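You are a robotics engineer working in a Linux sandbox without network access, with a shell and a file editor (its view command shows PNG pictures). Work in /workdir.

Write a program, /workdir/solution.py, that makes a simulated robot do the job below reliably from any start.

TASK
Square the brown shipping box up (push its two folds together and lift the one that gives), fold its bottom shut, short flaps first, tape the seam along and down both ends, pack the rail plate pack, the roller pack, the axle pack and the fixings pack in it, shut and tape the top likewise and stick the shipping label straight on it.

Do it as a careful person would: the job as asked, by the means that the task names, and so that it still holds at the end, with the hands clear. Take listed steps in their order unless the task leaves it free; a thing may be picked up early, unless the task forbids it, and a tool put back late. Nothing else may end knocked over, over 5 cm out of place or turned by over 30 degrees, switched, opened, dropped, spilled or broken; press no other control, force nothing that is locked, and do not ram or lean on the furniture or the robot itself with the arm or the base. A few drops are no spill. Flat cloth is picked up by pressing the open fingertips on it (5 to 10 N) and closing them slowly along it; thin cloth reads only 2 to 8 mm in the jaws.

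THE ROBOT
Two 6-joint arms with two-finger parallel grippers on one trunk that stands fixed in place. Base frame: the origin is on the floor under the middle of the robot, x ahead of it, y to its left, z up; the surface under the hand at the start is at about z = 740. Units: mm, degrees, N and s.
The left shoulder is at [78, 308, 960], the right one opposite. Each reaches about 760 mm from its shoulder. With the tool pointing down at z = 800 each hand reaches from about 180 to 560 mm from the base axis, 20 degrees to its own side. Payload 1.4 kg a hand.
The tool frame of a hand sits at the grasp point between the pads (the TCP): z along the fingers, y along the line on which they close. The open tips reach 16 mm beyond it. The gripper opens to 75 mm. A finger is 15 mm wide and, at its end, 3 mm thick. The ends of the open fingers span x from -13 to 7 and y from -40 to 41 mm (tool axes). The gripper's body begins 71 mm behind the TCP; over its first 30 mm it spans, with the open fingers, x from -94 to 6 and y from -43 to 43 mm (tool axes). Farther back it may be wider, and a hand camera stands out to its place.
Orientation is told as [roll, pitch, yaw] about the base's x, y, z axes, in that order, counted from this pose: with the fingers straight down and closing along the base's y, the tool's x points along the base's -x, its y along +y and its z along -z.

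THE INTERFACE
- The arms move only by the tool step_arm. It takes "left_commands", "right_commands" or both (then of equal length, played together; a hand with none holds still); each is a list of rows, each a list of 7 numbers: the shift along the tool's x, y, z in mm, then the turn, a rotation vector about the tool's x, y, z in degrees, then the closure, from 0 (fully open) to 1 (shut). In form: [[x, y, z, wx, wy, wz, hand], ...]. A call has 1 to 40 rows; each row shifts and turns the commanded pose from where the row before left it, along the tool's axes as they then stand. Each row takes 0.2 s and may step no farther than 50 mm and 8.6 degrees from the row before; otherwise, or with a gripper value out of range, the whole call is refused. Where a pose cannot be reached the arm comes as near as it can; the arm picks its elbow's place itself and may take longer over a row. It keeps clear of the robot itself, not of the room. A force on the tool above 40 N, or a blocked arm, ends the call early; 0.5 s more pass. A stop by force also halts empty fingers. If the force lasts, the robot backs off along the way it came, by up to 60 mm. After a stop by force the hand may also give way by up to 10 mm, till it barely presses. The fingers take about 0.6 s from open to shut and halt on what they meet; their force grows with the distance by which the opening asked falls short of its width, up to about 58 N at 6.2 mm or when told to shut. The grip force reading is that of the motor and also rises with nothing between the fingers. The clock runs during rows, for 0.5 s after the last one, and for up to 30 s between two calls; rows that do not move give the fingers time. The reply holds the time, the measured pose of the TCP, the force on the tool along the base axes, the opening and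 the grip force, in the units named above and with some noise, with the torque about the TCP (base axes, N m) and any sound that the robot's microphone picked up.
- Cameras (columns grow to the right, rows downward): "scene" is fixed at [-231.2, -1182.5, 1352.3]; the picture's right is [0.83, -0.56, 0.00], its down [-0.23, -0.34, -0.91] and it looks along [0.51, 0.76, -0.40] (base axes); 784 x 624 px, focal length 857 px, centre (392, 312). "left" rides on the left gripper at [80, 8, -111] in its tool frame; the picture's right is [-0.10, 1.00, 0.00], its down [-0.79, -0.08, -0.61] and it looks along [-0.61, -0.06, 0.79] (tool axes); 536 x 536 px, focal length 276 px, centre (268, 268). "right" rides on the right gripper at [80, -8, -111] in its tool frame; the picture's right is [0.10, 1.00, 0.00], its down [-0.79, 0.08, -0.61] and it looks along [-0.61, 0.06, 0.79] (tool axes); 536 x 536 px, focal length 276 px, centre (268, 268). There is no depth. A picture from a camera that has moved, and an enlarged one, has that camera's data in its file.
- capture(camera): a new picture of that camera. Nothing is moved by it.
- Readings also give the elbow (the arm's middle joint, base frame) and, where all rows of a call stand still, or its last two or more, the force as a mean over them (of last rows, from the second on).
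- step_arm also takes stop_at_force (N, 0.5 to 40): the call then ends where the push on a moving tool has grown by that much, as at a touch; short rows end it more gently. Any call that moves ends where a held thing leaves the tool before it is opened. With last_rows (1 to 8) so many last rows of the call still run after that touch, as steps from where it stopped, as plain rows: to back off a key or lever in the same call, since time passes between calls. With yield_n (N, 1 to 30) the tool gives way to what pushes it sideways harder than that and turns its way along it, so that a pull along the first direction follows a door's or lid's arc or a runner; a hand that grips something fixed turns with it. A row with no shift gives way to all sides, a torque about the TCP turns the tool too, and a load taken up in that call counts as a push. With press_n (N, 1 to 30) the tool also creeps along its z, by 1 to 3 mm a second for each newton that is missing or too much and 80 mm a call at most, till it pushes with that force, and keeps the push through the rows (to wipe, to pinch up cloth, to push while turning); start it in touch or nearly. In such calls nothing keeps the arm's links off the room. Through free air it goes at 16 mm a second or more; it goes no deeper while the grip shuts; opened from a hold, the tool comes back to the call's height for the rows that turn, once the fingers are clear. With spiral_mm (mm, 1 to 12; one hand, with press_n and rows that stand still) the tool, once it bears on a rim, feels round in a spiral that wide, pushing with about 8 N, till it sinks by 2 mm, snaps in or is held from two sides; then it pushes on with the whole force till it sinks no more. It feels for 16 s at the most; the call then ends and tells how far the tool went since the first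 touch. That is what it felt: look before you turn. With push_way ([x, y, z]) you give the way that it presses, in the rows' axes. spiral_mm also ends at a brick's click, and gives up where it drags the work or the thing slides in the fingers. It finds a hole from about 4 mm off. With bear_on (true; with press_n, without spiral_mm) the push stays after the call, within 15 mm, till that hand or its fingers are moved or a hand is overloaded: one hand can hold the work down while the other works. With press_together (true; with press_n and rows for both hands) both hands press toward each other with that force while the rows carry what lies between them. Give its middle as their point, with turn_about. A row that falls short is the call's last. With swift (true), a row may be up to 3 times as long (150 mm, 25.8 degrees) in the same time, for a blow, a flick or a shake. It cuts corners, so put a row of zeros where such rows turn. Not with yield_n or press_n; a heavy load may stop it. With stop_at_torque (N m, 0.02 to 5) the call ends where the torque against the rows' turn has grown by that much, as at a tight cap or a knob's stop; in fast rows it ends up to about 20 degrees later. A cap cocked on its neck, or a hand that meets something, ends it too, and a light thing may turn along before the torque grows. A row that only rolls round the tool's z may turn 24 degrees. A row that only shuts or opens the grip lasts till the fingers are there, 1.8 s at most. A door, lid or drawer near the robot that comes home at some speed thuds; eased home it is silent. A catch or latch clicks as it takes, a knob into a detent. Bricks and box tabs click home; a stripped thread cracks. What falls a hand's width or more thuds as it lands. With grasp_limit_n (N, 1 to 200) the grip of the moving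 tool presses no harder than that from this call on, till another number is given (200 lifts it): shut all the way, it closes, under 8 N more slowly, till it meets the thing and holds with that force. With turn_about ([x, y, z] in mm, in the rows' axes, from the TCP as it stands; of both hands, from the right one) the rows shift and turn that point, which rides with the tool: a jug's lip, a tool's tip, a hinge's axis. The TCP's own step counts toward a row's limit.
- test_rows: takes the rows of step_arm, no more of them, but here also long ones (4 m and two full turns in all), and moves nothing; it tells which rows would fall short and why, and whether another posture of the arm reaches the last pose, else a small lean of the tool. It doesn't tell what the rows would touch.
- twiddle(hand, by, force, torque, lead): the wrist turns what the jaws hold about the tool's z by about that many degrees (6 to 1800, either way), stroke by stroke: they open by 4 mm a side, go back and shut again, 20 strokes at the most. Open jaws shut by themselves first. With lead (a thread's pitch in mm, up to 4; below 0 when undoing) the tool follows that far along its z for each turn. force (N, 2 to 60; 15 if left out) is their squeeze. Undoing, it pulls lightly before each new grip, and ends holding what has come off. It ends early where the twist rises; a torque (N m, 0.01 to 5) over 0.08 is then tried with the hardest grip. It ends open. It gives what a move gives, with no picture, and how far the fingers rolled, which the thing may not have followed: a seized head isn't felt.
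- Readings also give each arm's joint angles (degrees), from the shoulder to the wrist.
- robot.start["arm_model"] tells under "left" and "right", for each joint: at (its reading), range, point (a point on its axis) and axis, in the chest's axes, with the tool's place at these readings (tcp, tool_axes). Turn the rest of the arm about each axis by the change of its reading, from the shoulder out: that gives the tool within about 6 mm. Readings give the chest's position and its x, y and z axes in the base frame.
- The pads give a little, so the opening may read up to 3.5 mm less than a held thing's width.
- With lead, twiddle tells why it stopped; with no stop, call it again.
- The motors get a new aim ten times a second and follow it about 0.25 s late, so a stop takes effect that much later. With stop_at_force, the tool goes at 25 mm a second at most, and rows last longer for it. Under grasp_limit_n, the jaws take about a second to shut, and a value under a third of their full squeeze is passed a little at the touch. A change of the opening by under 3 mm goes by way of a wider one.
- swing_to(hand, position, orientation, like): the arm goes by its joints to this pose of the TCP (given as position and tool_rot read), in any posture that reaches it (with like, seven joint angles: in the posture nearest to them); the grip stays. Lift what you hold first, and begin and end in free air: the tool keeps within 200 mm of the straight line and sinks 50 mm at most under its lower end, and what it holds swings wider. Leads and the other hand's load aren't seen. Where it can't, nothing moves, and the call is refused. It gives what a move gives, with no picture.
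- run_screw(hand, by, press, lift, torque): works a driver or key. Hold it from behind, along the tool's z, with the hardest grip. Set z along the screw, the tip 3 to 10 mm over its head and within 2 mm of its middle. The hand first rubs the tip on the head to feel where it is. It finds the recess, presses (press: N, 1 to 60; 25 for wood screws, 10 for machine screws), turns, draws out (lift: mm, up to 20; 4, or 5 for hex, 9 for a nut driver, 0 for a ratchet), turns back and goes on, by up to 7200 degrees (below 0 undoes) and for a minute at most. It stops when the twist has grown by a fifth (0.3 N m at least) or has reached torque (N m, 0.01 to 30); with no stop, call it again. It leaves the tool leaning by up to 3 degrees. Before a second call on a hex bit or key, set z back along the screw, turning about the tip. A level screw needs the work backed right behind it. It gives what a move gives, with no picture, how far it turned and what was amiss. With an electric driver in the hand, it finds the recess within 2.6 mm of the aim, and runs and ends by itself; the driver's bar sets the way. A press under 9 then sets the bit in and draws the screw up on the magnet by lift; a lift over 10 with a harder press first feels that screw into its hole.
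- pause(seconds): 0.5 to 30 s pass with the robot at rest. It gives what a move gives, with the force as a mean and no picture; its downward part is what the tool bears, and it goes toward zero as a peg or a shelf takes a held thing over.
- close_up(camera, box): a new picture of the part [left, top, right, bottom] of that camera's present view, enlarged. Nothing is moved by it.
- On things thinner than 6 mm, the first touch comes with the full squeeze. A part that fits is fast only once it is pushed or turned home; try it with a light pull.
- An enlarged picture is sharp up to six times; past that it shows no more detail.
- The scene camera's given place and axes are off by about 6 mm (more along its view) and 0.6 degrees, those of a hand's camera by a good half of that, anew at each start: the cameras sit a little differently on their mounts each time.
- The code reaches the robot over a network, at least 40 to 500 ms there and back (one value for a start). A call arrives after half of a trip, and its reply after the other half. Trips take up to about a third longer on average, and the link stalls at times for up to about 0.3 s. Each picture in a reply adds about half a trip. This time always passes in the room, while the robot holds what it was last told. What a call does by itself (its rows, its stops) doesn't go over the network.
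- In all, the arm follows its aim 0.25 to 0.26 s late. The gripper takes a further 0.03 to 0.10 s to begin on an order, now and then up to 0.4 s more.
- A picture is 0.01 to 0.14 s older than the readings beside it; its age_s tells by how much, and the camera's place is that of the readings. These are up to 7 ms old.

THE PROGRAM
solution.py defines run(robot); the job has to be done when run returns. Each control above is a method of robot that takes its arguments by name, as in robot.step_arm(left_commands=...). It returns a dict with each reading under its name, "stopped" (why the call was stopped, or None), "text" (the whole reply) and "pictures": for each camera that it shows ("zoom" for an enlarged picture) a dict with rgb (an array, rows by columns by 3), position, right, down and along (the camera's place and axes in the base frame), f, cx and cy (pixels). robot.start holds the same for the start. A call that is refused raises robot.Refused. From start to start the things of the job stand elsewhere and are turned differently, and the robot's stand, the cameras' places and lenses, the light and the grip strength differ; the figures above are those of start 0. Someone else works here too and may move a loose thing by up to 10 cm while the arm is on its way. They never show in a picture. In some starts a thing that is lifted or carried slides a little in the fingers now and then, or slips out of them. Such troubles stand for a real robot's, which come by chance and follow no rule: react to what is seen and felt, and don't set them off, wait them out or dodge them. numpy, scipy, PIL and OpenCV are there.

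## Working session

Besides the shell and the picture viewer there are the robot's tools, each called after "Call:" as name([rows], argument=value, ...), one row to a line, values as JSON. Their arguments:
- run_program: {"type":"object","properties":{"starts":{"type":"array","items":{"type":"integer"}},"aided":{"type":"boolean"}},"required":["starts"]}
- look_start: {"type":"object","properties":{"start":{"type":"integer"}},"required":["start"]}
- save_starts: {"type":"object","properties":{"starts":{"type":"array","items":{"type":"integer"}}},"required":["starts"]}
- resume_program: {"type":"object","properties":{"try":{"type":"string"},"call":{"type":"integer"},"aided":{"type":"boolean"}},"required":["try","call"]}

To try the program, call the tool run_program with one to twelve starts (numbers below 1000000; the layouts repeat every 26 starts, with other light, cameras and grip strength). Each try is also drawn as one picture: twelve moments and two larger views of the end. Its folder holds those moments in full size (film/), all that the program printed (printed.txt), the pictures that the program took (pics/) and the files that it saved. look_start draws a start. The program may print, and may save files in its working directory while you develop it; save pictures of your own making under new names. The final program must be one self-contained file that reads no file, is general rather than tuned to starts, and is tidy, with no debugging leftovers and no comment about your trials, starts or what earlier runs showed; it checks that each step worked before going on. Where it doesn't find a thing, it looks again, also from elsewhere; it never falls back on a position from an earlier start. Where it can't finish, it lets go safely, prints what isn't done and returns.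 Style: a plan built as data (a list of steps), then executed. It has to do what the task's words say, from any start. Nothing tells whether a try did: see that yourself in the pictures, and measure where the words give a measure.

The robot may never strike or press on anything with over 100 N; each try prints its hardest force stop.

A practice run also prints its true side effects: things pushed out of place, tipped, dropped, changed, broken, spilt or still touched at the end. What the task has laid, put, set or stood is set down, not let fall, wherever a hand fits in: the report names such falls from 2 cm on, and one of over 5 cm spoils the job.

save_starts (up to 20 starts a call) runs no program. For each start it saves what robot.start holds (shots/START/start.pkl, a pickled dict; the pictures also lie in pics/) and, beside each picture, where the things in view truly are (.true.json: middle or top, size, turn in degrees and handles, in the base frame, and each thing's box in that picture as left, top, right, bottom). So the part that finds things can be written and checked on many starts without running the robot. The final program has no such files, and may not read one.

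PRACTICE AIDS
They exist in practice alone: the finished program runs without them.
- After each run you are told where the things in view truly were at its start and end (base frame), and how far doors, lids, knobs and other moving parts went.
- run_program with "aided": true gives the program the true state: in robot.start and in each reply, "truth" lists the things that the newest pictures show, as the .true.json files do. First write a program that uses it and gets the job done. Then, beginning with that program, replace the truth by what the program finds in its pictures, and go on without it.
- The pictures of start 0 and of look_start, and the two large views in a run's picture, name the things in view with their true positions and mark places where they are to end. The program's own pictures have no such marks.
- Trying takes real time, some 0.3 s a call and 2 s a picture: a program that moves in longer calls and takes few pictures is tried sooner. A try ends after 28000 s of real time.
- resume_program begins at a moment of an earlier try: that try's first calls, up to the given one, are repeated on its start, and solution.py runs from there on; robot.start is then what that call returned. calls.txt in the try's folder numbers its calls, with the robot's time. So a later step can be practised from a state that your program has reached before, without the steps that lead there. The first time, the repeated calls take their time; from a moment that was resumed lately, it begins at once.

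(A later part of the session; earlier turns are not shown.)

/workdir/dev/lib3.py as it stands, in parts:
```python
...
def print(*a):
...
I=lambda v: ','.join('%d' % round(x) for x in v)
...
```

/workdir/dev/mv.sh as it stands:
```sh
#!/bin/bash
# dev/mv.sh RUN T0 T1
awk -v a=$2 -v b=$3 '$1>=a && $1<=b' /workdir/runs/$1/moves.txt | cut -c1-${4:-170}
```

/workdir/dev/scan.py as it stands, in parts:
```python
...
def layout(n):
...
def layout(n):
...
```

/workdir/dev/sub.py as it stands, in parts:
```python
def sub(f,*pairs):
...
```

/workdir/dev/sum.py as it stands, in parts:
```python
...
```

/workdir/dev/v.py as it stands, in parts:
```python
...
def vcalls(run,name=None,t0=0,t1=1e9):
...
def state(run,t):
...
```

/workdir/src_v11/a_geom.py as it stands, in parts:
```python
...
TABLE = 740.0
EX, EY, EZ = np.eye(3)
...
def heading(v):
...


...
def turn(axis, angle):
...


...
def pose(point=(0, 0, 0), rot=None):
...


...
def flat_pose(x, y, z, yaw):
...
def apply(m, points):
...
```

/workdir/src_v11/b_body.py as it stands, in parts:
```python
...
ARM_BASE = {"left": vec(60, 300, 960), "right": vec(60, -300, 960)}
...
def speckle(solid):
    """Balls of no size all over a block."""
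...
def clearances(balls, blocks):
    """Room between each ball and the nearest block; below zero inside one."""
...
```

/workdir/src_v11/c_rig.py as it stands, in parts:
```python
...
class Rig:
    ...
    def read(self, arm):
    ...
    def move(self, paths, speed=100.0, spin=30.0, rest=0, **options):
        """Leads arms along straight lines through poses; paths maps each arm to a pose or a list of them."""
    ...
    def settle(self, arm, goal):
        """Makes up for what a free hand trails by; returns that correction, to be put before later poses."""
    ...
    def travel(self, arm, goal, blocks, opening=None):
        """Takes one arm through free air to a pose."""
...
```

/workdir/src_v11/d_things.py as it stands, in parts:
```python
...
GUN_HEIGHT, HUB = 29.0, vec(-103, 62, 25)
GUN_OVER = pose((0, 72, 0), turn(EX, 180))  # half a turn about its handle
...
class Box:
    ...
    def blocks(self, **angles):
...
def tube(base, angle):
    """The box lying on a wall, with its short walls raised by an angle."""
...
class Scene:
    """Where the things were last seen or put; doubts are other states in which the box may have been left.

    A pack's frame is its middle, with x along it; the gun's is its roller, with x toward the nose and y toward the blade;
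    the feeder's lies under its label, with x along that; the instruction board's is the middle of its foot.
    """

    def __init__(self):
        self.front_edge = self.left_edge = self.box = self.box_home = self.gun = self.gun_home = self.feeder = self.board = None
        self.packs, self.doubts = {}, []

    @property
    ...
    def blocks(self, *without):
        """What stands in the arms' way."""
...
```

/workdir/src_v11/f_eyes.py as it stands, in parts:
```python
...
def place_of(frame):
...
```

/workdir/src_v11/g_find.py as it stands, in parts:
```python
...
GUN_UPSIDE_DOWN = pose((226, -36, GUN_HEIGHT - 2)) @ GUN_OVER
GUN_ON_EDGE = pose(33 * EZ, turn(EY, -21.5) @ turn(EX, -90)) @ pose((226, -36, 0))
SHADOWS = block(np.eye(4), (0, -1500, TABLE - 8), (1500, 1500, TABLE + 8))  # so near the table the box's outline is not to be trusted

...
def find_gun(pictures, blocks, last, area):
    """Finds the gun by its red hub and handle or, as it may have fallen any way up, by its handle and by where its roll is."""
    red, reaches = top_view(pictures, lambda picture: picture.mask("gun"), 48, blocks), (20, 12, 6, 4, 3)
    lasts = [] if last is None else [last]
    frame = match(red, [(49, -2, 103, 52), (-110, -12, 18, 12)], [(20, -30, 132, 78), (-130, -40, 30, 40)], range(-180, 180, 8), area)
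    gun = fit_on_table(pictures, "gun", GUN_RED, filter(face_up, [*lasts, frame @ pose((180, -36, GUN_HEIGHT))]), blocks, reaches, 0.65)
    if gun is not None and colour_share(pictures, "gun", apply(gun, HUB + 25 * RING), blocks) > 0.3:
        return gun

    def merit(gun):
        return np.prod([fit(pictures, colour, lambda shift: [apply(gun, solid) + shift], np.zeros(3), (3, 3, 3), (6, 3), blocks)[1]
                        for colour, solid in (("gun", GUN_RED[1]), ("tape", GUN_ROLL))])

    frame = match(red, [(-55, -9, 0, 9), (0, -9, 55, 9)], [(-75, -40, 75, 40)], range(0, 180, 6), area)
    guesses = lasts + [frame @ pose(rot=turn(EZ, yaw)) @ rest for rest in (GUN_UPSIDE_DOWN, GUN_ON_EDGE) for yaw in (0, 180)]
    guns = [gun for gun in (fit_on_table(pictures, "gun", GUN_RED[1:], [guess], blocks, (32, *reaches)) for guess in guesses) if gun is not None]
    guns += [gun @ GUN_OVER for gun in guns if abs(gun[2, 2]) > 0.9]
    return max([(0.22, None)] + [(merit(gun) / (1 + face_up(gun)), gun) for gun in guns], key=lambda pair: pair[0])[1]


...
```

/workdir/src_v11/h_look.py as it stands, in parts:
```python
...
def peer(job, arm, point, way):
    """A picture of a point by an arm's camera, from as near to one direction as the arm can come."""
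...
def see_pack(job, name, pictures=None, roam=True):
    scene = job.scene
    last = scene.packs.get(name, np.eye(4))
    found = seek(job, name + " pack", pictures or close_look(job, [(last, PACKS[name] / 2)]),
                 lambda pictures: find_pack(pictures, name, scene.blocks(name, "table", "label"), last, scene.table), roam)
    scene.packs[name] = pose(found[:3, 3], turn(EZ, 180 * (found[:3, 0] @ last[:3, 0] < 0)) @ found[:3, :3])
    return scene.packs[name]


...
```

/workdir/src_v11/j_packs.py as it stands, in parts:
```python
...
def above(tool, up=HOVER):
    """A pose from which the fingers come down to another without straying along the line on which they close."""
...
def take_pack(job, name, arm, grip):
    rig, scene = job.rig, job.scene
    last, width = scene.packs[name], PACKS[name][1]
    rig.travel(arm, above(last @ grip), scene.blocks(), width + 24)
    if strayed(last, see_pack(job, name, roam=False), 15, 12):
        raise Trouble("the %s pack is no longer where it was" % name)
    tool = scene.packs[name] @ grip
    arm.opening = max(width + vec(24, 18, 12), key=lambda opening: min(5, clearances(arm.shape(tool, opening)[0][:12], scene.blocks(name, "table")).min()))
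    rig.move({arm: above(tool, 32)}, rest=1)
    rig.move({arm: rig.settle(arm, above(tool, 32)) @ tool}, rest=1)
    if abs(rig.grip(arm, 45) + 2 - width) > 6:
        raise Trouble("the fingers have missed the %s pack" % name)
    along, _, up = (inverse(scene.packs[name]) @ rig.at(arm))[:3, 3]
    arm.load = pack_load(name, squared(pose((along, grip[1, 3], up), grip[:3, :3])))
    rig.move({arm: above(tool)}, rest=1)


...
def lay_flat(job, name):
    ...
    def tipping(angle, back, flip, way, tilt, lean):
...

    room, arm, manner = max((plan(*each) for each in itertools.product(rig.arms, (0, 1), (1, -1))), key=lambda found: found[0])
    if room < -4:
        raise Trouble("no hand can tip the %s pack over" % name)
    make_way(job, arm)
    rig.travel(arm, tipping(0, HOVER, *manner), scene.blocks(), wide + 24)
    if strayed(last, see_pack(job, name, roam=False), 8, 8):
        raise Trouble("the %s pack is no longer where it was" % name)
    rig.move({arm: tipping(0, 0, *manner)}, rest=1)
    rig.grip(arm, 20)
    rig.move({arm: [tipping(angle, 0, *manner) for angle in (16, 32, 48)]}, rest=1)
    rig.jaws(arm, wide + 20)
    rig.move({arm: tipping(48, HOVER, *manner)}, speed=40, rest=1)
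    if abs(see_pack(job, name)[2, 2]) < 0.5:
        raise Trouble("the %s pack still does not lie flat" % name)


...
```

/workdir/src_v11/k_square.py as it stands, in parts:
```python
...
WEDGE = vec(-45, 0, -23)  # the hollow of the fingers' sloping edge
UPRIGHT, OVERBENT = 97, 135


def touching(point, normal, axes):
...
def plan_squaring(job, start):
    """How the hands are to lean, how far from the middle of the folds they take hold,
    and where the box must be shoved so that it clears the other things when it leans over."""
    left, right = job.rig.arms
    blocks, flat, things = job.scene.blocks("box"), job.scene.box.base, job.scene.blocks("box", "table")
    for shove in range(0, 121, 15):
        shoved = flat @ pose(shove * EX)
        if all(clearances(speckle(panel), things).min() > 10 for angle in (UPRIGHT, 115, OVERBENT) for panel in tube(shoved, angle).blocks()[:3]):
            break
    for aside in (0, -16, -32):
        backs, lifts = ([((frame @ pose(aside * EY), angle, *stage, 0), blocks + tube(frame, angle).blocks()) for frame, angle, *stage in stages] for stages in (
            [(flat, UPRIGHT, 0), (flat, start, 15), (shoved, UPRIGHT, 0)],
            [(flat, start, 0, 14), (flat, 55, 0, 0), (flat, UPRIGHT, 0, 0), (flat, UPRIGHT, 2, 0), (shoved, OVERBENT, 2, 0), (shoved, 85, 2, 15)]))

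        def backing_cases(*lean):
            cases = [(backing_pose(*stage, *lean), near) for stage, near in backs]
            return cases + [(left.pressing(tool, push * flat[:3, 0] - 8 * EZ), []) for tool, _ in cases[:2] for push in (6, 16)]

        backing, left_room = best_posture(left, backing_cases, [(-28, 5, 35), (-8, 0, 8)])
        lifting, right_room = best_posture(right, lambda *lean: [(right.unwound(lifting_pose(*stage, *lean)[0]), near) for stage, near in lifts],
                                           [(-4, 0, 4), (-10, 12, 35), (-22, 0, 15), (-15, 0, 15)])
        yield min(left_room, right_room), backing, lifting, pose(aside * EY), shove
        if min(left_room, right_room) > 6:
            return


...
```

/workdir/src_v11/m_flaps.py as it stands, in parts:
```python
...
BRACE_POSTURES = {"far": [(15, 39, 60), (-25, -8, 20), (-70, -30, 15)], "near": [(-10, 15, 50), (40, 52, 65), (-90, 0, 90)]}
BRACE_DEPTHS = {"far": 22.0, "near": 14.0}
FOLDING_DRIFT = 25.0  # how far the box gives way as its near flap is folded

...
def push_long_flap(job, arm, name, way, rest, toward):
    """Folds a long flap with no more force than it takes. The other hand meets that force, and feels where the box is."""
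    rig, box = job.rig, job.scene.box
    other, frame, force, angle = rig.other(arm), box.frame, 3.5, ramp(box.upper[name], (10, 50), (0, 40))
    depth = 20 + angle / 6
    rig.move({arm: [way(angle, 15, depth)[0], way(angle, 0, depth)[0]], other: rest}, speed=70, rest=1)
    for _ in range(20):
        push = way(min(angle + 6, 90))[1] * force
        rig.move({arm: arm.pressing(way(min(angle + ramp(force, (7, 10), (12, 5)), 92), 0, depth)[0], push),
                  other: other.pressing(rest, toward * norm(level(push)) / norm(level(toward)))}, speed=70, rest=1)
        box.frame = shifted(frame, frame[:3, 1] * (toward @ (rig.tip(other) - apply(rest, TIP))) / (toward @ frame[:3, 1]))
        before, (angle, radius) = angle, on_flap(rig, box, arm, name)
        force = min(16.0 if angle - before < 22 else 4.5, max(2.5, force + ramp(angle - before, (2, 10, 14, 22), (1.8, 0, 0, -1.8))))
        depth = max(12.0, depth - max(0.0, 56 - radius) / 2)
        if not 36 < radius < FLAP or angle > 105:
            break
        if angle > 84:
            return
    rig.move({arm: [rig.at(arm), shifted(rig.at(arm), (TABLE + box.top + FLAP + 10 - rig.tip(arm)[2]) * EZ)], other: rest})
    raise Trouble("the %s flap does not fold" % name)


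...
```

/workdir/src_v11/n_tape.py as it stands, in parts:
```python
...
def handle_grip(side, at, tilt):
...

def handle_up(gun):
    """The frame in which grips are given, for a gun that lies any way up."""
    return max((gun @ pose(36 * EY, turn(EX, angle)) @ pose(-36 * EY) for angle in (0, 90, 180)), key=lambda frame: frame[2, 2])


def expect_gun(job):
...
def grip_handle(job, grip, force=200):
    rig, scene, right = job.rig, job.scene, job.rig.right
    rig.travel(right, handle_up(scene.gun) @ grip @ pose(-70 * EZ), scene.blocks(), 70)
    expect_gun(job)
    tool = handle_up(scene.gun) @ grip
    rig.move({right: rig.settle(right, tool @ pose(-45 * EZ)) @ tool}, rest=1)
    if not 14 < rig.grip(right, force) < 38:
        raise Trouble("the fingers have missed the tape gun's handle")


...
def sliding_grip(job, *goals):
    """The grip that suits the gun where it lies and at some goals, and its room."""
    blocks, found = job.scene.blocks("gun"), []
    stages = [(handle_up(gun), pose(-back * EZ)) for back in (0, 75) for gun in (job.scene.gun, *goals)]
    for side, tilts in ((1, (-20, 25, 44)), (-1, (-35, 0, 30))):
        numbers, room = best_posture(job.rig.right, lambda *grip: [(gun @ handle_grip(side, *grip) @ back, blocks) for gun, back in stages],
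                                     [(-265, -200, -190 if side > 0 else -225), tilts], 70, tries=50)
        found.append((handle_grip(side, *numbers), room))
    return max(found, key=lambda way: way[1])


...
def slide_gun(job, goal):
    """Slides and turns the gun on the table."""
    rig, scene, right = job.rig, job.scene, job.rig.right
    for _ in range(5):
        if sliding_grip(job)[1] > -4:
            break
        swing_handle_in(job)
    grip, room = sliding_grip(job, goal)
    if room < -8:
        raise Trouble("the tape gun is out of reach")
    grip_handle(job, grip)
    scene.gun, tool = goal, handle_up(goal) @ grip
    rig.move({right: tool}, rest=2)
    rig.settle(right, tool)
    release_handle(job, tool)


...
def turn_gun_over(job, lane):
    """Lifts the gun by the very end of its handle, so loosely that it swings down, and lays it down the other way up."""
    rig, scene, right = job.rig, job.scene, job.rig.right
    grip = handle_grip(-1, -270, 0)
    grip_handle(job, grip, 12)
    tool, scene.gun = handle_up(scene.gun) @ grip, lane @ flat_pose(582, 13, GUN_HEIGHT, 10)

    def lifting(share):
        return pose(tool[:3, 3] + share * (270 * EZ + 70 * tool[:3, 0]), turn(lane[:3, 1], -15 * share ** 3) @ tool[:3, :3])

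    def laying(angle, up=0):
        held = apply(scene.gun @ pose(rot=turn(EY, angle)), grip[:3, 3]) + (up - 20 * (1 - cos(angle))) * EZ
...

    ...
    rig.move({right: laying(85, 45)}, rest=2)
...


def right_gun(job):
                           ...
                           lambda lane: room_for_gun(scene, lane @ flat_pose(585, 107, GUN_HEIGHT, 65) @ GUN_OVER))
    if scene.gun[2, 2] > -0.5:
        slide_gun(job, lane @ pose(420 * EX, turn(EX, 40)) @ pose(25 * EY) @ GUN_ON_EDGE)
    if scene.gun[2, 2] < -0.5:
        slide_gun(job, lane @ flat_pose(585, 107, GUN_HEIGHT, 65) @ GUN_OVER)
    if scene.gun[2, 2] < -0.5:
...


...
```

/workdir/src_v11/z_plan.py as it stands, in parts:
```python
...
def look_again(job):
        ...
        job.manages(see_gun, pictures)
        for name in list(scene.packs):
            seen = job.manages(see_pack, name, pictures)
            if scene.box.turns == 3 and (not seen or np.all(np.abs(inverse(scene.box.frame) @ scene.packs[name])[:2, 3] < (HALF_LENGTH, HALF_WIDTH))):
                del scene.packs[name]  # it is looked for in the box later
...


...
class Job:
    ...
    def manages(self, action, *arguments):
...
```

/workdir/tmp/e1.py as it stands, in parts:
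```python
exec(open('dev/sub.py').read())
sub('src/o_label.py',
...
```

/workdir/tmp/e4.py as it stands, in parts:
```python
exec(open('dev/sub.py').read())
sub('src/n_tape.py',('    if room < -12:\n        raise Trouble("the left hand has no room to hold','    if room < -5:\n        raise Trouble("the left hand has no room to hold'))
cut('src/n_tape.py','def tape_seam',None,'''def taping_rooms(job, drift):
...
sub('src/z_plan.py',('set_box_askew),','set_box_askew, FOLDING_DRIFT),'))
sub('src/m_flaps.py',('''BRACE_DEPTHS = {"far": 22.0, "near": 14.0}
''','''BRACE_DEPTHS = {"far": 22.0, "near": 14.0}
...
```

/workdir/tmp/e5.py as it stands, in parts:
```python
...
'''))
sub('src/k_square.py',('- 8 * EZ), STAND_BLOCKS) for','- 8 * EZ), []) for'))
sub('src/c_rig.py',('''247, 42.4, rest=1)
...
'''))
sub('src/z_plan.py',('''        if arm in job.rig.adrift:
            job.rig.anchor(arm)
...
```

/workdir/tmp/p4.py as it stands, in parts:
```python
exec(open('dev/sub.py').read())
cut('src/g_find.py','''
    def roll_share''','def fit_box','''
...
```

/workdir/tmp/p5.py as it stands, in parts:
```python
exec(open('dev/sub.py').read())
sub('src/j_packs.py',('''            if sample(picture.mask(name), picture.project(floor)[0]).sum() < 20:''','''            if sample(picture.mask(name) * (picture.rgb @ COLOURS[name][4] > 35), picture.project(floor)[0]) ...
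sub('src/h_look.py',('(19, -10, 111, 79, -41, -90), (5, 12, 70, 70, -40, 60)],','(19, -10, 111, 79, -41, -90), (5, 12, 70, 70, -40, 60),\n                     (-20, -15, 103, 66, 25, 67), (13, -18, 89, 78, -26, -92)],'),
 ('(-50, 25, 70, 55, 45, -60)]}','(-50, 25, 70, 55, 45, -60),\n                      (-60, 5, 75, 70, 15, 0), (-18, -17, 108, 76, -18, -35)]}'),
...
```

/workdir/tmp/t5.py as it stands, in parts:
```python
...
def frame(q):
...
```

```bash
cd /workdir && python3 dev/sum.py 072 14 | cut -c1-220
```

```text
## 072_start106 1056 == hands_clear (1584)
1062 !! The box is packed, taped and labelled. 
## 072_start108 2177 == see_gun (2890)
428 !! the near flap does not fold @fold_long_flap>push_long_flap
482 !! the near flap does not fold @fold_long_flap>push_long_flap
604 in_hand gun 0,0,-1 0,14,0
604 !! the tape gun has turned in the fingers @tape_seam>roll_tape_on>check_gun_in_hand
788 !! stopped in row 1 (right hand): the held thing left the tool @tape_seam>lay_gun_down>travel>move
801 gun 3 NONE q0.00/3.0 []
801 gun 3 NONE q0.00/3.0 []
878 !! the tape gun is not to be seen @see_gun>seek
1293 !! text right hand out of reach, approached as far as the arm can: row 17 (row 17: the arm would meet the robot's body; short by 3.0 mm and 1.0 degrees)
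1293 !! a pose was out of reach @fold_long_flap>travel>move
1378 !! the tape gun is not to be seen @see_gun>seek
1511 !! the tape gun is not to be seen @tape_seam>take_gun>grip_handle>expect_gun>see_gun>seek
1639 !! the tape gun is not to be seen @tape_seam>take_gun>grip_handle>expect_gun>see_gun>seek
2252 !! Not done: tape the top
## 072_start111 1166 == hands_clear (1743)
442 !! the near flap does not fold @fold_long_flap>push_long_flap
1173 !! The box is packed, taped and labelled. 
## 072_start115 1185 == hands_clear (1741)
777 in_hand fixi 0,0,3 0,-20,0
777 !! the fixings pack has turned in the fingers @put_in_box>set_pack_aside>check_pack_in_hand
1024 in_hand gun -6,0,-2 0,0,0
1192 !! The box is packed, taped and labelled. 
## 072_start120 1236 == hands_clear (1774)
393 !! the near flap does not fold @fold_long_flap>push_long_flap
1057 in_hand gun -6,0,-2 0,1,0
1152 !! stopped in row 1 (left hand): the force on the tool passed its limit at 40 N @stick_label>peel_label>grip>move
1242 !! The box is packed, taped and labelled. 
## 072_start121 1103 == hands_clear (1600)
271 box 2 NONE q0.16/4.0 []
271 box 3 NONE q0.23/4.2 []
639 in_hand roll 5,0,-1 0,22,0
639 !! the roller pack has turned in the fingers @put_in_box>set_pack_aside>check_pack_in_hand
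1109 !! The box is packed, taped and labelled. 
## 072_start122 1083 == hands_clear (1672)
1089 !! The box is packed, taped and labelled. 
## 072_start124 1217 == hands_clear (1819)
954 in_hand gun -3,0,0 0,32,0
954 !! the tape gun has turned in the fingers @tape_seam>roll_tape_on>check_gun_in_hand
1125 !! the label is not in the fingers @stick_label>label_in_fingers
1144 !! the label is no longer where it was @stick_label>peel_label
1223 !! The box is packed, taped and labelled. 
## 072_start125 1647 == see_pack fixings (2434)
198 !! the fold has not risen as it should @square_box>raise_to
207 pack 3 NONE q0.00/15.0 ['axle']
207 pack 3 NONE q0.04/15.0 ['axle']
331 !! the fold has not risen as it should @square_box>raise_to
1133 in_hand roll 1,0,4 0,-21,0
1133 !! the roller pack has turned in the fingers @put_in_box>set_pack_aside>check_pack_in_hand
1189 pack 3 NONE q0.00/15.0 ['fixings']
1254 !! the axle pack is no longer where it was @put_in_box>take_pack
1303 pack 3 NONE q0.12/14.1 ['fixings']
1323 !! the axle pack is no longer where it was @put_in_box>take_pack
1647 !! Not done: put the axle pack in
## 072_start127 1307 == hands_clear (2102)
322 box 2 NONE q0.23/17.8 []
322 box 3 NONE q0.87/14.9 []
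322 !! the box is not to be seen @turn_box>carry_box>expect_box>see_box>seek
350 !! the box is no longer where it was @turn_box>carry_box>expect_box
528 !! the near flap does not fold @fold_long_flap>push_long_flap
1313 !! The box is packed, taped and labelled. 
## 072_start142 1119 == hands_clear (1777)
288 !! the box is no longer where it was @fold_short_flaps>expect_box
1125 !! The box is packed, taped and labelled. 
## 072_start145 590 == see_pack fixings (989)
380 !! the near flap does not fold @fold_long_flap>push_long_flap
485 !! sound travel heard: thud
485 in_hand NONE q0.00/8.0 ['gun']
485 !! the tape gun has slipped @tape_seam>roll_tape_on>check_gun_in_hand
486 !! stopped in row 1 (right hand): the held thing left the tool @ease_off>move
528 !! the tape gun is out of reach @tape_seam>take_gun>slide_gun>swing_handle_in
538 !! the tape gun is out of reach @tape_seam>take_gun>slide_gun>swing_handle_in
590 !! Not done: tape the bottom
```

```bash
cd /workdir && cat > tmp/e.py <<'EOF'
exec(open('dev/sub.py').read())
sub('src/g_find.py',
("""GUN_ON_EDGE = pose(33 * EZ, turn(EY, -21.5) @ turn(EX, -90)) @ pose((226, -36, 0))
""","""GUN_ON_ROLL = pose(33 * EZ, turn(EY, -21.5) @ turn(EX, -90)) @ pose((226, -36, 0))
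GUN_ON_ROLLER = pose(18 * EZ, turn(EY, -7.5) @ turn(EX, 90)) @ pose((226, -36, 0))
"""),
("for rest in (GUN_UPSIDE_DOWN, GUN_ON_EDGE) for","for rest in (GUN_UPSIDE_DOWN, GUN_ON_ROLL, GUN_ON_ROLLER) for"))
sub('src/n_tape.py',
("for angle in (0, 90, 180)), key","for angle in (0, 90, 180, -90)), key"),
("""    if scene.gun[2, 2] > -0.5:
        slide_gun(job, lane @ pose(420 * EX, turn(EX, 40)) @ pose(25 * EY) @ GUN_ON_EDGE)
""","""    if scene.gun[2, 2] > -0.5:
        rest, tilt, edge = (GUN_ON_ROLL, 40, 25) if scene.gun[2, 1] < 0 else (GUN_ON_ROLLER, -52, -27)
        slide_gun(job, lane @ pose(420 * EX, turn(EX, tilt)) @ pose(edge * EY) @ rest)
"""))
EOF
python3 tmp/e.py; echo | dev/exp.sh; cat > tmp/t.py <<'EOF'
exec(open('dev/v.py').read())
import time
for t,name,args in vcalls('072_start108','find_gun',790,900):
    t0=time.time(); g=find_gun(*args[:4])
    print(t,len(args[0]),None if g is None else (I(apply(g,(-130,48,0))),round(heading(g[:3,0])),g[2,:3].round(2)),round(time.time()-t0,1))
EOF
python3 tmp/t.py; cat dev/off.py; grep -n "find_gun" dev/lib3.py
```

```text
built
801.1 3 ('440,-621,782', 11, array([0.1, 1. , 0. ])) 2.7
801.1 3 ('440,-621,782', 11, array([0.1, 1. , 0. ])) 2.4
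813.7 3 ('440,-621,782', 11, array([0.1, 1. , 0. ])) 2.5
822.0 6 ('439,-615,782', 15, array([0.1, 1. , 0. ])) 2.9
835.9 9 ('440,-617,782', 13, array([0.1, 1. , 0. ])) 4.0
851.2 12 ('440,-617,782', 12, array([0.1, 1. , 0. ])) 4.3
862.8 15 ('440,-620,782', 11, array([0.1, 1. , 0. ])) 4.7
878.1 18 ('441,-620,782', 11, array([0.1, 1. , 0. ])) 5.8
exec(open('/workdir/dev/scan.py').read())
from montage import montage
def load_survey(path):
    D,TR,st=pickle.load(open(path,'rb'))
    robot=NS(start=st,pause=lambda **k:D[0]['before']); g=Rig(robot); eyes=Eyes(g); views=[]
    for d in D:
        g.reply={**d['before'],**d['reply']}; A={'left':g.left,'right':g.right}.get(d['cam'])
        views.append(eyes.picture(d['data'],A))
    return g,eyes,views,TR,D
def draw(p,colour,solids,reach=4,blocks=(),lone=True):
    im=np.clip(p.rgb[...,::-1],0,255).astype(np.uint8).copy()
    o=Outline(p,colour,solids,reach,blocks,lone,0,np.zeros(2))
    for s in solids:
        uv,d=p.project(s)
        if d.min()>20: cv2.polylines(im,[cv2.convexHull(np.int32(uv*16))],True,(255,255,0),1,cv2.LINE_AA,4)
    for e in o.edges[:len(o.scale)]: cv2.circle(im,(int(round(e[0])),int(round(e[1]))),1,(0,0,255),-1)
    return im

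def ready(n):
    g,eyes,views,TR,D=load_survey(f'runs/056_start{n}/survey.pkl')
    try:
        E,eyes.errors,F,eyes.casts=pickle.load(open(f'tmp/cal{n}.pkl','rb'))
        for a,e in zip(g.arms,E): a.set_errors(e)
        for p in views: eyes.locate(p); p.balance(eyes.casts[camera_name(p.arm)])
    except Exception:
        F=calibrate(eyes,views); pickle.dump(([a.errors for a in g.arms],eyes.errors,F,eyes.casts),open(f'tmp/cal{n}.pkl','wb'))
    return g,eyes,views,TR,F
116:finder('find_gun',lambda r,*a:(I(place_of(r)),err(r@pose((-139,52,0)),true_frame('red tape gun')),Q()))
```

```bash
cd /workdir && cat > tmp/e.py <<'EOF'
exec(open('dev/sub.py').read())
sub('src/n_tape.py',
('''def handle_up(gun):
    """The frame in which grips are given, for a gun that lies any way up."""
    return max((gun @ pose(36 * EY, turn(EX, angle)) @ pose(-36 * EY) for angle in (0, 90, 180, -90)), key=lambda frame: frame[2, 2])
''','''def handle_up(gun):
    """The turn about its handle that leads to the frame in which grips are given, for a gun that lies any way up."""
    return max((pose(36 * EY, turn(EX, angle)) @ pose(-36 * EY) for angle in range(0, 360, 90)), key=lambda frame: (gun @ frame)[2, 2])
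'''),
("""    rig.travel(right, handle_up(scene.gun) @ grip @ pose(-70 * EZ), scene.blocks(), 70)
    expect_gun(job)
    tool = handle_up(scene.gun) @ grip
""","""    rig.travel(right, scene.gun @ grip @ pose(-70 * EZ), scene.blocks(), 70)
    expect_gun(job)
    tool = scene.gun @ grip
"""),
("""    blocks, found = job.scene.blocks("gun"), []
    stages = [(handle_up(gun), pose(-back * EZ)) for back in (0, 75) for gun in (job.scene.gun, *goals)]
""","""    blocks, up, found = job.scene.blocks("gun"), handle_up(job.scene.gun), []
    stages = [(gun @ up, pose(-back * EZ)) for back in (0, 75) for gun in (job.scene.gun, *goals)]
"""),
("found.append((handle_grip(side, *numbers), room))","found.append((up @ handle_grip(side, *numbers), room))"),
("scene.gun, tool = goal, handle_up(goal) @ grip","scene.gun, tool = goal, goal @ grip"),
("""    grip_handle(job, grip, 12)
    tool, scene.gun = handle_up(scene.gun) @ grip, lane @ flat_pose(582, 13, GUN_HEIGHT, 10)
""","""    grip_handle(job, GUN_OVER @ grip, 12)
    tool, scene.gun = scene.gun @ GUN_OVER @ grip, lane @ flat_pose(582, 13, GUN_HEIGHT, 10)
"""))
EOF
python3 tmp/e.py; echo | dev/exp.sh; cat > tmp/t.py <<'EOF'
exec(open('dev/v.py').read())
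for t,name,args in vcalls('072_start108','find_gun',813,814):
    g=find_gun(*args[:4])
job=state('072_start108',815); scene=job.scene; scene.gun=g
print(np.abs(handle_up(g@np.eye(4))-pose(36*EY,turn(EX,-90))@pose(-36*EY)).max(), np.abs(handle_up(GUN_OVER)-GUN_OVER).max())
print('here',sliding_grip(job)[1])
for yaw in (-30,-36,-42):
  lane=flat_pose(*ARM_BASE["right"][:2], TABLE, yaw)
  for tilt in (-44,-52):
    goal=lane @ pose(420 * EX, turn(EX, tilt)) @ pose(-27 * EY) @ GUN_ON_ROLLER
    grip,room=sliding_grip(job,goal); print(yaw,tilt,I(grip[:3,3]),round(room,1),I((goal@grip)[:3,3]),(goal@grip)[:3,2].round(2),goal[2,2].round(2))
EOF
python3 tmp/t.py
```

```text
built
7.105427357601002e-15 4.408728476930472e-15
here 30.0
-30 -44 -190,36,0 26.2 453,-531,775 [ 0.1 -0.8 -0.6] 0.69
-30 -52 -190,36,0 11.5 455,-527,775 [ 0.1 -0.8 -0.5] 0.79
-36 -44 -200,36,0 30.0 418,-566,774 [ 0.1 -0.8 -0.6] 0.69
-36 -52 -200,36,0 30.0 421,-562,774 [ 0.  -0.8 -0.5] 0.79
-42 -44 -200,36,0 30.0 388,-602,774 [ 0.  -0.8 -0.6] 0.69
-42 -52 -200,36,0 30.0 391,-598,774 [-0.1 -0.8 -0.5] 0.79
```

```bash
cd /workdir && cat > tmp/e.py <<'EOF'
exec(open('dev/sub.py').read())
sub('src/n_tape.py',("(GUN_ON_ROLLER, -52, -27)","(GUN_ON_ROLLER, -48, -27)"))
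sub('src/d_things.py',
('''    """Where the things were last seen or put; doubts are other states in which the box may have been left.

''','''    """Where the things were last seen or put.

    Doubts are other states in which the box may have been left; handled packs have been gripped since they were last seen.
'''),
("self.packs, self.doubts = {}, []","self.packs, self.doubts, self.handled = {}, [], set()"))
sub('src/h_look.py',
("""    scene.packs[name] = pose(found[:3, 3], turn(EZ, 180 * (found[:3, 0] @ last[:3, 0] < 0)) @ found[:3, :3])
""","""    scene.packs[name] = pose(found[:3, 3], turn(EZ, 180 * (found[:3, 0] @ last[:3, 0] < 0)) @ found[:3, :3])
    scene.handled.discard(name)
"""))
sub('src/j_packs.py',
("""    rig.move({arm: above(tool, 32)}, rest=1)
    rig.move({arm: rig.settle(arm, above(tool, 32)) @ tool}, rest=1)
""","""    rig.move({arm: above(tool, 32)}, rest=1)
    scene.handled.add(name)
    rig.move({arm: rig.settle(arm, above(tool, 32)) @ tool}, rest=1)
"""),
("""    rig.move({arm: tipping(0, 0, *manner)}, rest=1)
""","""    scene.handled.add(name)
    rig.move({arm: tipping(0, 0, *manner)}, rest=1)
"""))
sub('src/z_plan.py',
("""        for name in list(scene.packs):
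            seen = job.manages(see_pack, name, pictures)
""","""        for name in scene.handled & set(scene.packs):
            seen = job.manages(see_pack, name, pictures + [peer(job, job.rig.left, scene.packs[name][:3, 3], EZ)])
"""))
EOF
python3 tmp/e.py; cat tmp/r.py; python3 tmp/r.py near 072 | cut -c1-230
```

```text
import sys,glob,re,math
for d in sorted(sum([glob.glob('/workdir/runs/%s*'%a) for a in sys.argv[2:]],[])):
    L=open(d+'/moves.txt').read().splitlines()
    for i,l in enumerate(L):
        if '== fold_long_flap '+sys.argv[1] in l:
            R=[];bad=''
            for m in L[i+1:]:
                if ' == ' in m: break
                k=re.search(r'push_long (\w) (\S+) F(\S+)',m)
                if k: R.append((list(map(int,k.group(2).split(','))),list(map(int,k.group(3).split(',')))))
                if '!! Tr' in m: bad='FAIL'
            if not R: continue
            top=186 if R[0][0][2]>200 else 103
            print(d[-3:],'B' if top>150 else 'T',*[round(math.hypot(abs(p[1])-85,p[2]-top)) for p,f in R[:16]],'F%d'%max(math.hypot(*f) for p,f in R),bad)
106 B 64 64 57 57 53 53 54 55 54 50 42 41 59 F12 
106 T 63 61 53 54 54 54 54 55 56 56 56 54 51 F10 
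108 B 63 64 60 58 53 54 53 53 54 53 52 52 52 52 51 51 F16 FAIL
108 B 65 65 60 56 51 52 52 54 54 53 50 49 49 49 49 49 F17 FAIL
108 B 63 64 57 58 53 53 52 51 49 47 47 49 F10 
108 T 63 62 54 53 53 53 53 54 55 56 56 56 53 F10 
111 B 64 66 59 57 55 55 56 56 56 53 47 40 39 36 102 F13 FAIL
111 B 53 54 58 57 59 F6 
111 T 63 62 56 56 53 54 54 55 56 56 55 54 52 51 F18 
115 B 66 67 57 60 58 57 54 54 51 43 44 43 F11 
115 T 63 62 53 53 53 53 53 53 53 55 55 56 54 F13 
120 B 64 65 57 57 50 51 53 54 53 51 47 43 39 35 99 F15 FAIL
120 B 63 66 57 56 52 52 49 50 50 55 F9 
120 T 61 60 52 52 53 53 53 54 55 56 57 56 54 F10 
121 B 65 65 55 55 54 52 51 50 49 45 45 47 F11 
121 T 61 61 51 51 51 52 52 52 53 53 53 51 F10 
122 B 64 65 59 59 56 55 51 50 50 58 F10 
122 T 63 61 54 54 53 50 50 50 51 52 54 52 53 51 F10 
124 B 64 65 57 56 53 53 53 53 53 48 41 39 43 F12 
124 T 62 61 53 54 54 54 54 55 55 56 56 56 54 F9 
125 B 65 66 59 57 54 54 54 54 51 47 44 44 42 F11 
127 B 63 63 58 56 51 48 49 49 50 50 50 49 47 47 47 47 F16 FAIL
127 B 63 63 56 55 52 52 52 52 52 47 46 45 F9 
127 T 63 62 54 54 53 52 53 54 55 54 54 55 53 F9 
142 B 63 64 55 54 52 52 51 51 52 47 48 46 F10 
142 T 63 62 54 54 53 53 53 55 55 54 54 54 51 F9 
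145 B 64 65 59 59 52 54 54 54 55 52 48 43 36 98 F15 FAIL
145 B 63 68 68 67 66 66 65 64 64 F7 
```

```bash
cd /workdir && cat > tmp/e.py <<'EOF'
exec(open('dev/sub.py').read())
sub('src/m_flaps.py',
("""BRACE_DEPTHS = {"far": 22.0, "near": 14.0}
""","""PUSH_DEPTHS, BRACE_DEPTHS = {"far": 20.0, "near": 12.0}, {"far": 22.0, "near": 14.0}  # how far the fingertips reach past the edge
"""),
("    depth = 20 + angle / 6\n","    depth = PUSH_DEPTHS[name] + angle / 6\n"))
sub('src/k_square.py',
("""UPRIGHT, OVERBENT = 97, 135
""","""UPRIGHT, OVERBENT = 97, 135
SQUARING_DRIFT = 22.0  # how far the box gives way to the left as its walls are bent over
"""),
("""    for shove in range(0, 121, 15):
        shoved = flat @ pose(shove * EX)
        if all(clearances(speckle(panel), things).min() > 10 for angle in (UPRIGHT, 115, OVERBENT) for panel in tube(shoved, angle).blocks()[:3]):
""","""    for shove in range(0, 151, 15):
        shoved, drifted = (flat @ pose(shift * EX) for shift in (shove, shove - SQUARING_DRIFT))
        if all(clearances(speckle(panel), things).min() > 8 for angle in (UPRIGHT, 115, OVERBENT) for panel in tube(drifted, angle).blocks()[:3]):
"""))
EOF
python3 tmp/e.py; echo | dev/exp.sh; cat dev/scan.py | head -60; cat > tmp/t.py <<'EOF'
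exec(open('dev/scan.py').read())
import sys
for n in map(int,sys.argv[1:]):
    job=layout(n); job.scene.packs={}
    p=max(plan_squaring(job,0),key=lambda p:p[0])
    print(n,'room %.0f'%p[0],'aside',p[3][1,3],'shove',p[4],np.round(place_of(job.scene.box.base)))
EOF
python3 tmp/t.py $(seq 0 12) > tmp/o1 & python3 tmp/t.py $(seq 13 25) > tmp/o2; wait; cat tmp/o1 tmp/o2; cat tmp/r3.py
```

```text
built
import sys,glob,time; sys.path.insert(0,'/workdir/dev')
exec(''.join(open(f).read() for f in sorted(glob.glob('/workdir/src/*.py'))))
from truth import *
np.set_printoptions(precision=1,suppress=True,linewidth=170)
from types import SimpleNamespace as NS
def fake():
    l,r=Arm('left'),Arm('right'); return NS(rig=NS(arms=(l,r),left=l,right=r),scene=Scene())
def layout(n):
    j=fake(); t=truth(n); s=j.scene; s.left_edge=392
    if 'brown shipping box' in t: b=t['brown shipping box']; s.flat=flat_pose(*b['centre'][:2],740,b['yaw'])
    else: b=t['brown shipping box inside']; s.flat=flat_pose(*b['top'][:2],740,b['yaw'])@pose((0,45,0))
    b=t['shipping label']; s.feeder=flat_pose(*b['centre'][:2],740,b['yaw']+90)
    s.packs={k:flat_pose(*t[k+' pack']['centre'],t[k+' pack']['yaw']) for k in PACKS}
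    lo=min([apply(s.flat,[(u,-136,0) for u in(-120,290)])[:,0].min()]+[apply(F,CUBE*PACKS[k]/2)[:,0].min() for k,F in s.packs.items()]); s.front_edge=lo-10
    s.board=flat_pose(apply(s.flat,[(u,136,0) for u in(-120,290)])[:,0].max()+40,apply(s.flat,(85,0,0))[1]+60,740,-3)
    s.gun=flat_pose(*(apply(s.flat,(290,0,0))[:2]+(190,-170)),769,5)
    s.box=tube(s.flat,0); s.gun_home=s.gun; s.board[0,3]=max(s.board[0,3],*[F[0,3]+75 for F in s.packs.values() if F[1,3]<-30],0)
    s.board[1,3]=min(s.board[1,3],s.feeder[1,3]-290) if s.feeder[0,3]+90>s.board[0,3] else s.board[1,3]
    return j
_layout=layout
def layout(n):
    import pickle
    from st import items
    def unplain(o):
        if isinstance(o,tuple):
            if o[0]=='np': return np.array(o[1]) if o[1]!=[] else np.zeros((0,4))
            x=object.__new__(globals()[o[0]]); x.__dict__.update(unplain(o[1])); return x
        if isinstance(o,dict): return {k:unplain(v) for k,v in o.items()}
        return [unplain(v) for v in o] if isinstance(o,list) else o
    for f in sorted(glob.glob('/workdir/runs/*/state.pkl'))[::-1]:
        if int(f.split('start')[1].split('/')[0])%26==n and int(f.split('/')[3][:3])>=57:
            for st in items(f):
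                s=unplain(st[2])
                if s.gun_home is not None:
                    if st[0]>140: break
                    j=fake(); j.scene.__dict__.update(s.__dict__); return j
    print('(made-up scene)'); return _layout(n)
0 room 7 aside 0.0 shove 0 [ 431. -243.  -62.]
1 room 8 aside 0.0 shove 0 [ 414. -149.  -66.]
2 room 8 aside 0.0 shove 0 [ 431. -149.  -74.]
3 room 5 aside 0.0 shove 120 [ 351. -179.  -63.]
4 room 8 aside 0.0 shove 0 [ 335. -115.  -86.]
5 room 8 aside 0.0 shove 0 [ 427. -219.  -90.]
6 room 8 aside 0.0 shove 30 [ 490. -218.  -90.]
7 room 6 aside -32.0 shove 60 [ 368. -222.  -69.]
8 room 8 aside 0.0 shove 45 [ 411. -242.  -83.]
9 room 8 aside 0.0 shove 90 [ 433. -202. -100.]
10 room 4 aside -32.0 shove 90 [ 440.  -73. -100.]
11 room 8 aside 0.0 shove 90 [ 515. -120.  -93.]
12 room 8 aside 0.0 shove 0 [ 450. -284.  -84.]
13 room 8 aside 0.0 shove 45 [ 470.  -96. -105.]
14 room 8 aside 0.0 shove 30 [ 487. -159.  -90.]
15 room 8 aside 0.0 shove 0 [522. -85. -96.]
16 room 8 aside 0.0 shove 0 [ 416. -219.  -76.]
17 room 8 aside 0.0 shove 0 [ 493. -126.  -83.]
18 room 8 aside 0.0 shove 30 [ 343. -167.  -90.]
19 room 8 aside 0.0 shove 30 [ 494. -165.  -90.]
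20 room 7 aside -16.0 shove 135 [ 509. -198.  -90.]
21 room 7 aside 0.0 shove 0 [ 481. -125.  -63.]
22 room 8 aside 0.0 shove 30 [ 443. -216.  -90.]
23 room 8 aside 0.0 shove 30 [ 368. -259.  -83.]
24 room 8 aside 0.0 shove 0 [ 393. -176.  -72.]
25 room 8 aside 0.0 shove 30 [ 388. -216.  -90.]
import sys,glob,re,math
for d in sorted(glob.glob('/workdir/runs/069*')+glob.glob('/workdir/runs/07[02]*')):
    L=open(d+'/moves.txt').read().splitlines()
    for i,l in enumerate(L):
        if '== square_box' in l:
            B=[];bad='';S=[]
            for m in L[i+1:]:
                if ' == ' in m: break
                if re.search(r' box \d+ T',m): B.append(m.split()[4])
                if ' squeeze' in m or 'square_bo L' in m: S.append(' '.join(m.split()[2:]))
                if '!! Tr' in m: bad='FAIL'
            if len(S)>1: print(d[-12:].replace('_start',':').strip('/'),B[0],'|',S[0].split('R')[1],'|',S[1],bad)
```

```bash
cd /workdir && python3 tmp/r3.py | cut -c1-170; dev/mv.sh 072_start125 170 200 200
```

```text
069:101 382,-340,-83 |  302,1,1 F2,1,-1 | t0/0/?/0 | L -125,2,5 F-13,0,8 R 274,4,36 F13,0,0 | W14 t0/0/0/? 383,-329,764,-82 
069:116 457,-370,-84 |  302,0,0 F3,4,0 | L -129,-3,2 F-13,1,7 R 270,3,35 F13,0,1 | W7 458,-355,764,-84 
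069:76 420,-256,-71 |  306,1,2 F2,1,2 | t0/0/?/? | L -127,2,5 F-14,0,8 R 272,4,37 F15,-1,1 | W14 t0/0/0/? 417,-245,764,-72 
069:77 388,-302,-89 |  302,-1,1 F2,2,2 | t0/0/?/? | L -127,1,4 F-15,1,9 R 271,-1,35 F15,-1,1 | W14 390,-290,764,-90 
069:78 472,-318,-62 |  305,0,2 F7,4,-1 | t0/0/?/0 | L -124,5,4 F-9,-1,5 R 277,2,40 F13,-1,1 | W15 472,-311,766,-62 
069:79 448,-226,-66 |  303,1,0 F2,2,1 | L -124,1,4 F-13,0,7 R 275,1,39 F13,-1,2 | W15 t0/0/0/? 445,-221,767,-67 
069:81 389,-255,-63 |  303,0,1 F5,2,1 | t0/0/?/? | L -124,6,3 F-13,0,6 R 275,3,38 F12,-1,2 | W14 392,-246,766,-64 
069:83 428,-304,-90 |  302,-1,1 F3,2,0 | t0/0/?/? | L -127,-2,3 F-14,1,8 R 270,4,38 F15,0,2 | W14 t0/0/0/? 430,-292,765,-90 
069:84 491,-305,-90 |  304,1,1 F3,4,0 | t0/0/?/? | L -125,2,3 F-12,2,8 R 268,1,36 F15,-2,1 | W14 491,-290,764,-90 
069:86 420,-328,-83 |  302,0,1 F0,0,1 | t0/0/?/? | L -122,-1,5 F-14,1,9 R 275,7,37 F15,0,2 | W14 t0/0/0/? 422,-319,765,-83 
069:97 494,-250,-90 |  300,-1,1 F1,2,0 | t0/0/?/? | L -126,-4,2 F-14,1,8 R 267,-2,35 F15,0,2 | W13 494,-236,764,-91 
069:98 505,-281,-90 |  302,1,1 F1,4,2 | b0/0/0/0 t0/0/?/? | L -127,0,5 F-13,1,8 R 267,2,35 F16,1,1 | W14 511,-267,764,-91 
070:119 518,-171,-96 |  300,1,3 F1,-1,0 | t0/0/?/? | L -124,-4,2 F-14,0,8 R 271,4,38 F17,1,1 | W14 520,-157,765,-96 
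070:80 456,-230,-74 |  302,0,2 F4,4,0 | t0/0/?/? | L -127,2,4 F-14,0,8 R 275,6,39 F15,-1,1 | W14 457,-219,765,-75 
070:82 343,-199,-86 |  300,1,2 F0,-1,1 | b0/0/0/? t0/?/0/? 342,-199,747,-86 | L -131,-1,3 F-17,-1,9 R 267,7,40 F16,-1,3 | W15 346,-183,766,-86 
070:85 396,-303,-70 |  303,-29,2 F2,1,1 | t0/0/?/? 397,-303,747,-70 | L -123,-27,4 F-11,0,7 R 280,-23,44 F14,0,0 | W16 399,-297,767,-69 FAIL
070:87 419,-286,-100 |  304,2,1 F2,0,3 | L -122,-1,39 F-18,-13,22 R 206,-43,29 F6,-2,0 | b0/0/?/0 t0/0/?/0 417,-204,760,-109 FAIL
070:87 423,-217,-106 |  298,-15,4 F0,1,0 | b0/0/0/0 | L -121,-24,2 F-12,1,6 R 274,-26,36 F20,-3,2 | W13 421,-207,764,-107 
070:88 426,-154,-100 |  301,-30,2 F0,0,1 | L -130,-36,5 F-17,-1,11 R 263,-26,40 F17,0,2 | W14 442,-138,766,-101 
070:89 513,-206,-93 |  299,1,1 F1,0,1 | L -126,0,2 F-15,1,7 R 269,3,37 F15,1,2 | W14 519,-193,765,-94 
070:91 449,-178,-105 |  299,2,3 F0,0,0 | L -129,0,0 F-15,-2,7 R 262,7,39 F15,-1,2 | W14 457,-159,765,-104 
070:92 488,-244,-89 |  301,0,2 F1,1,0 | t0/0/?/? | L -125,-2,3 F-14,2,8 R 268,-2,37 F15,1,2 | W14 491,-231,766,-91 
070:94 436,-299,-76 |  302,0,1 F2,1,2 | t0/0/?/0 | L -124,6,3 F-13,1,6 R 274,2,38 F14,-2,2 | W15 t0/0/0/? 438,-290,766,-77 
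070:95 506,-211,-83 |  303,0,1 F2,2,1 | t0/0/?/? | L -125,1,4 F-15,2,7 R 270,2,37 F15,-1,2 | W14 b0/0/0/? t0/0/0/? 508,-199,765,-84 
070:96 344,-254,-90 |  305,1,2 F1,1,2 | t0/0/?/? | L -130,-2,4 F-15,0,9 R 269,6,39 F16,0,2 | W14 347,-239,765,-89 
072:106 455,-231,-75 |  302,0,2 F2,1,1 | L -127,-1,4 F-14,1,6 R 274,9,40 F14,0,2 
072:108 340,-199,-86 |  304,1,2 F2,0,2 | L -131,3,3 F-20,0,13 R 267,4,38 F18,-1,2 
072:111 398,-302,-69 |  302,-13,5 F4,1,0 | L -127,-11,6 F-14,0,9 R 276,-13,42 F12,0,1 
072:115 510,-206,-93 |  301,1,3 F0,0,0 | L -127,-1,2 F-15,0,8 R 266,6,39 F15,0,2 
072:120 437,-302,-76 |  304,0,1 F2,2,2 | L -125,6,4 F-12,0,7 R 275,0,37 F14,0,1 
072:121 504,-209,-83 |  302,1,1 F2,1,1 | L -125,1,4 F-14,2,7 R 270,4,37 F15,0,1 
072:122 344,-253,-90 |  304,1,1 F2,1,2 | L -127,-1,3 F-16,-1,9 R 270,3,37 F18,0,3 
072:124 506,-282,-90 |  301,1,1 F0,0,0 | L -127,-1,4 F-14,0,8 R 270,4,35 F14,0,1 
072:125 519,-201,-63 |  303,-1,1 F5,5,0 | L -127,-1,5 F-14,-1,8 R 274,1,37 F12,-1,0 FAIL
072:125 518,-193,-62 |  300,1,1 F4,3,1 | L -128,2,5 F-13,0,8 R 273,0,37 F12,-2,0 FAIL
072:125 517,-185,-62 |  301,0,1 F3,3,1 | L -129,0,6 F-15,2,8 R 273,0,36 F13,0,-1 FAIL
072:125 515,-176,-61 |  301,0,0 F2,1,1 | L -128,0,5 F-17,0,11 R 273,-1,36 F13,0,1 FAIL
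072:125 514,-167,-62 |  300,-1,0 F2,3,0 | L -127,1,5 F-16,1,10 R 270,0,40 F12,0,1 
072:127 377,-344,-83 |  302,1,0 F2,2,-1 | L -126,-1,4 F-17,-2,8 R 273,2,36 F13,0,3 
072:142 460,-370,-84 |  304,0,1 F2,2,1 | L -127,-2,3 F-15,0,8 R 270,1,34 F14,0,1 
072:145 514,-171,-96 |  300,0,2 F0,-4,0 | L -128,-2,2 F-15,4,7 R 267,0,36 F15,-1,2 
176 travel L -228,1,55 F-1,1,0 
179 travel R 224,0,65 F-1,-1,-1 
179   box 3 T0 519,-201,-63 s88 0,0,0,0  q0.92/1.3 
184 square_bo L -127,0,7 F-1,-2,0 R 303,-1,1 F5,5,0 
189 squeeze L -127,-1,5 F-14,-1,8 R 274,1,37 F12,-1,0 
195 squeeze L -129,0,4 F-4,0,5 R 257,11,128 F8,0,3 
198 squeeze L -128,-1,5 F-15,-1,9 R 272,5,55 F12,-1,2 
198 !! Trouble: the fold has not risen as it should @square_box>raise_to
198 == let_go (473)
198 == ease_off 0 (473)
200 ease_off L -213,0,5 F-1,0,-1 R 192,2,54 F0,0,0 
```

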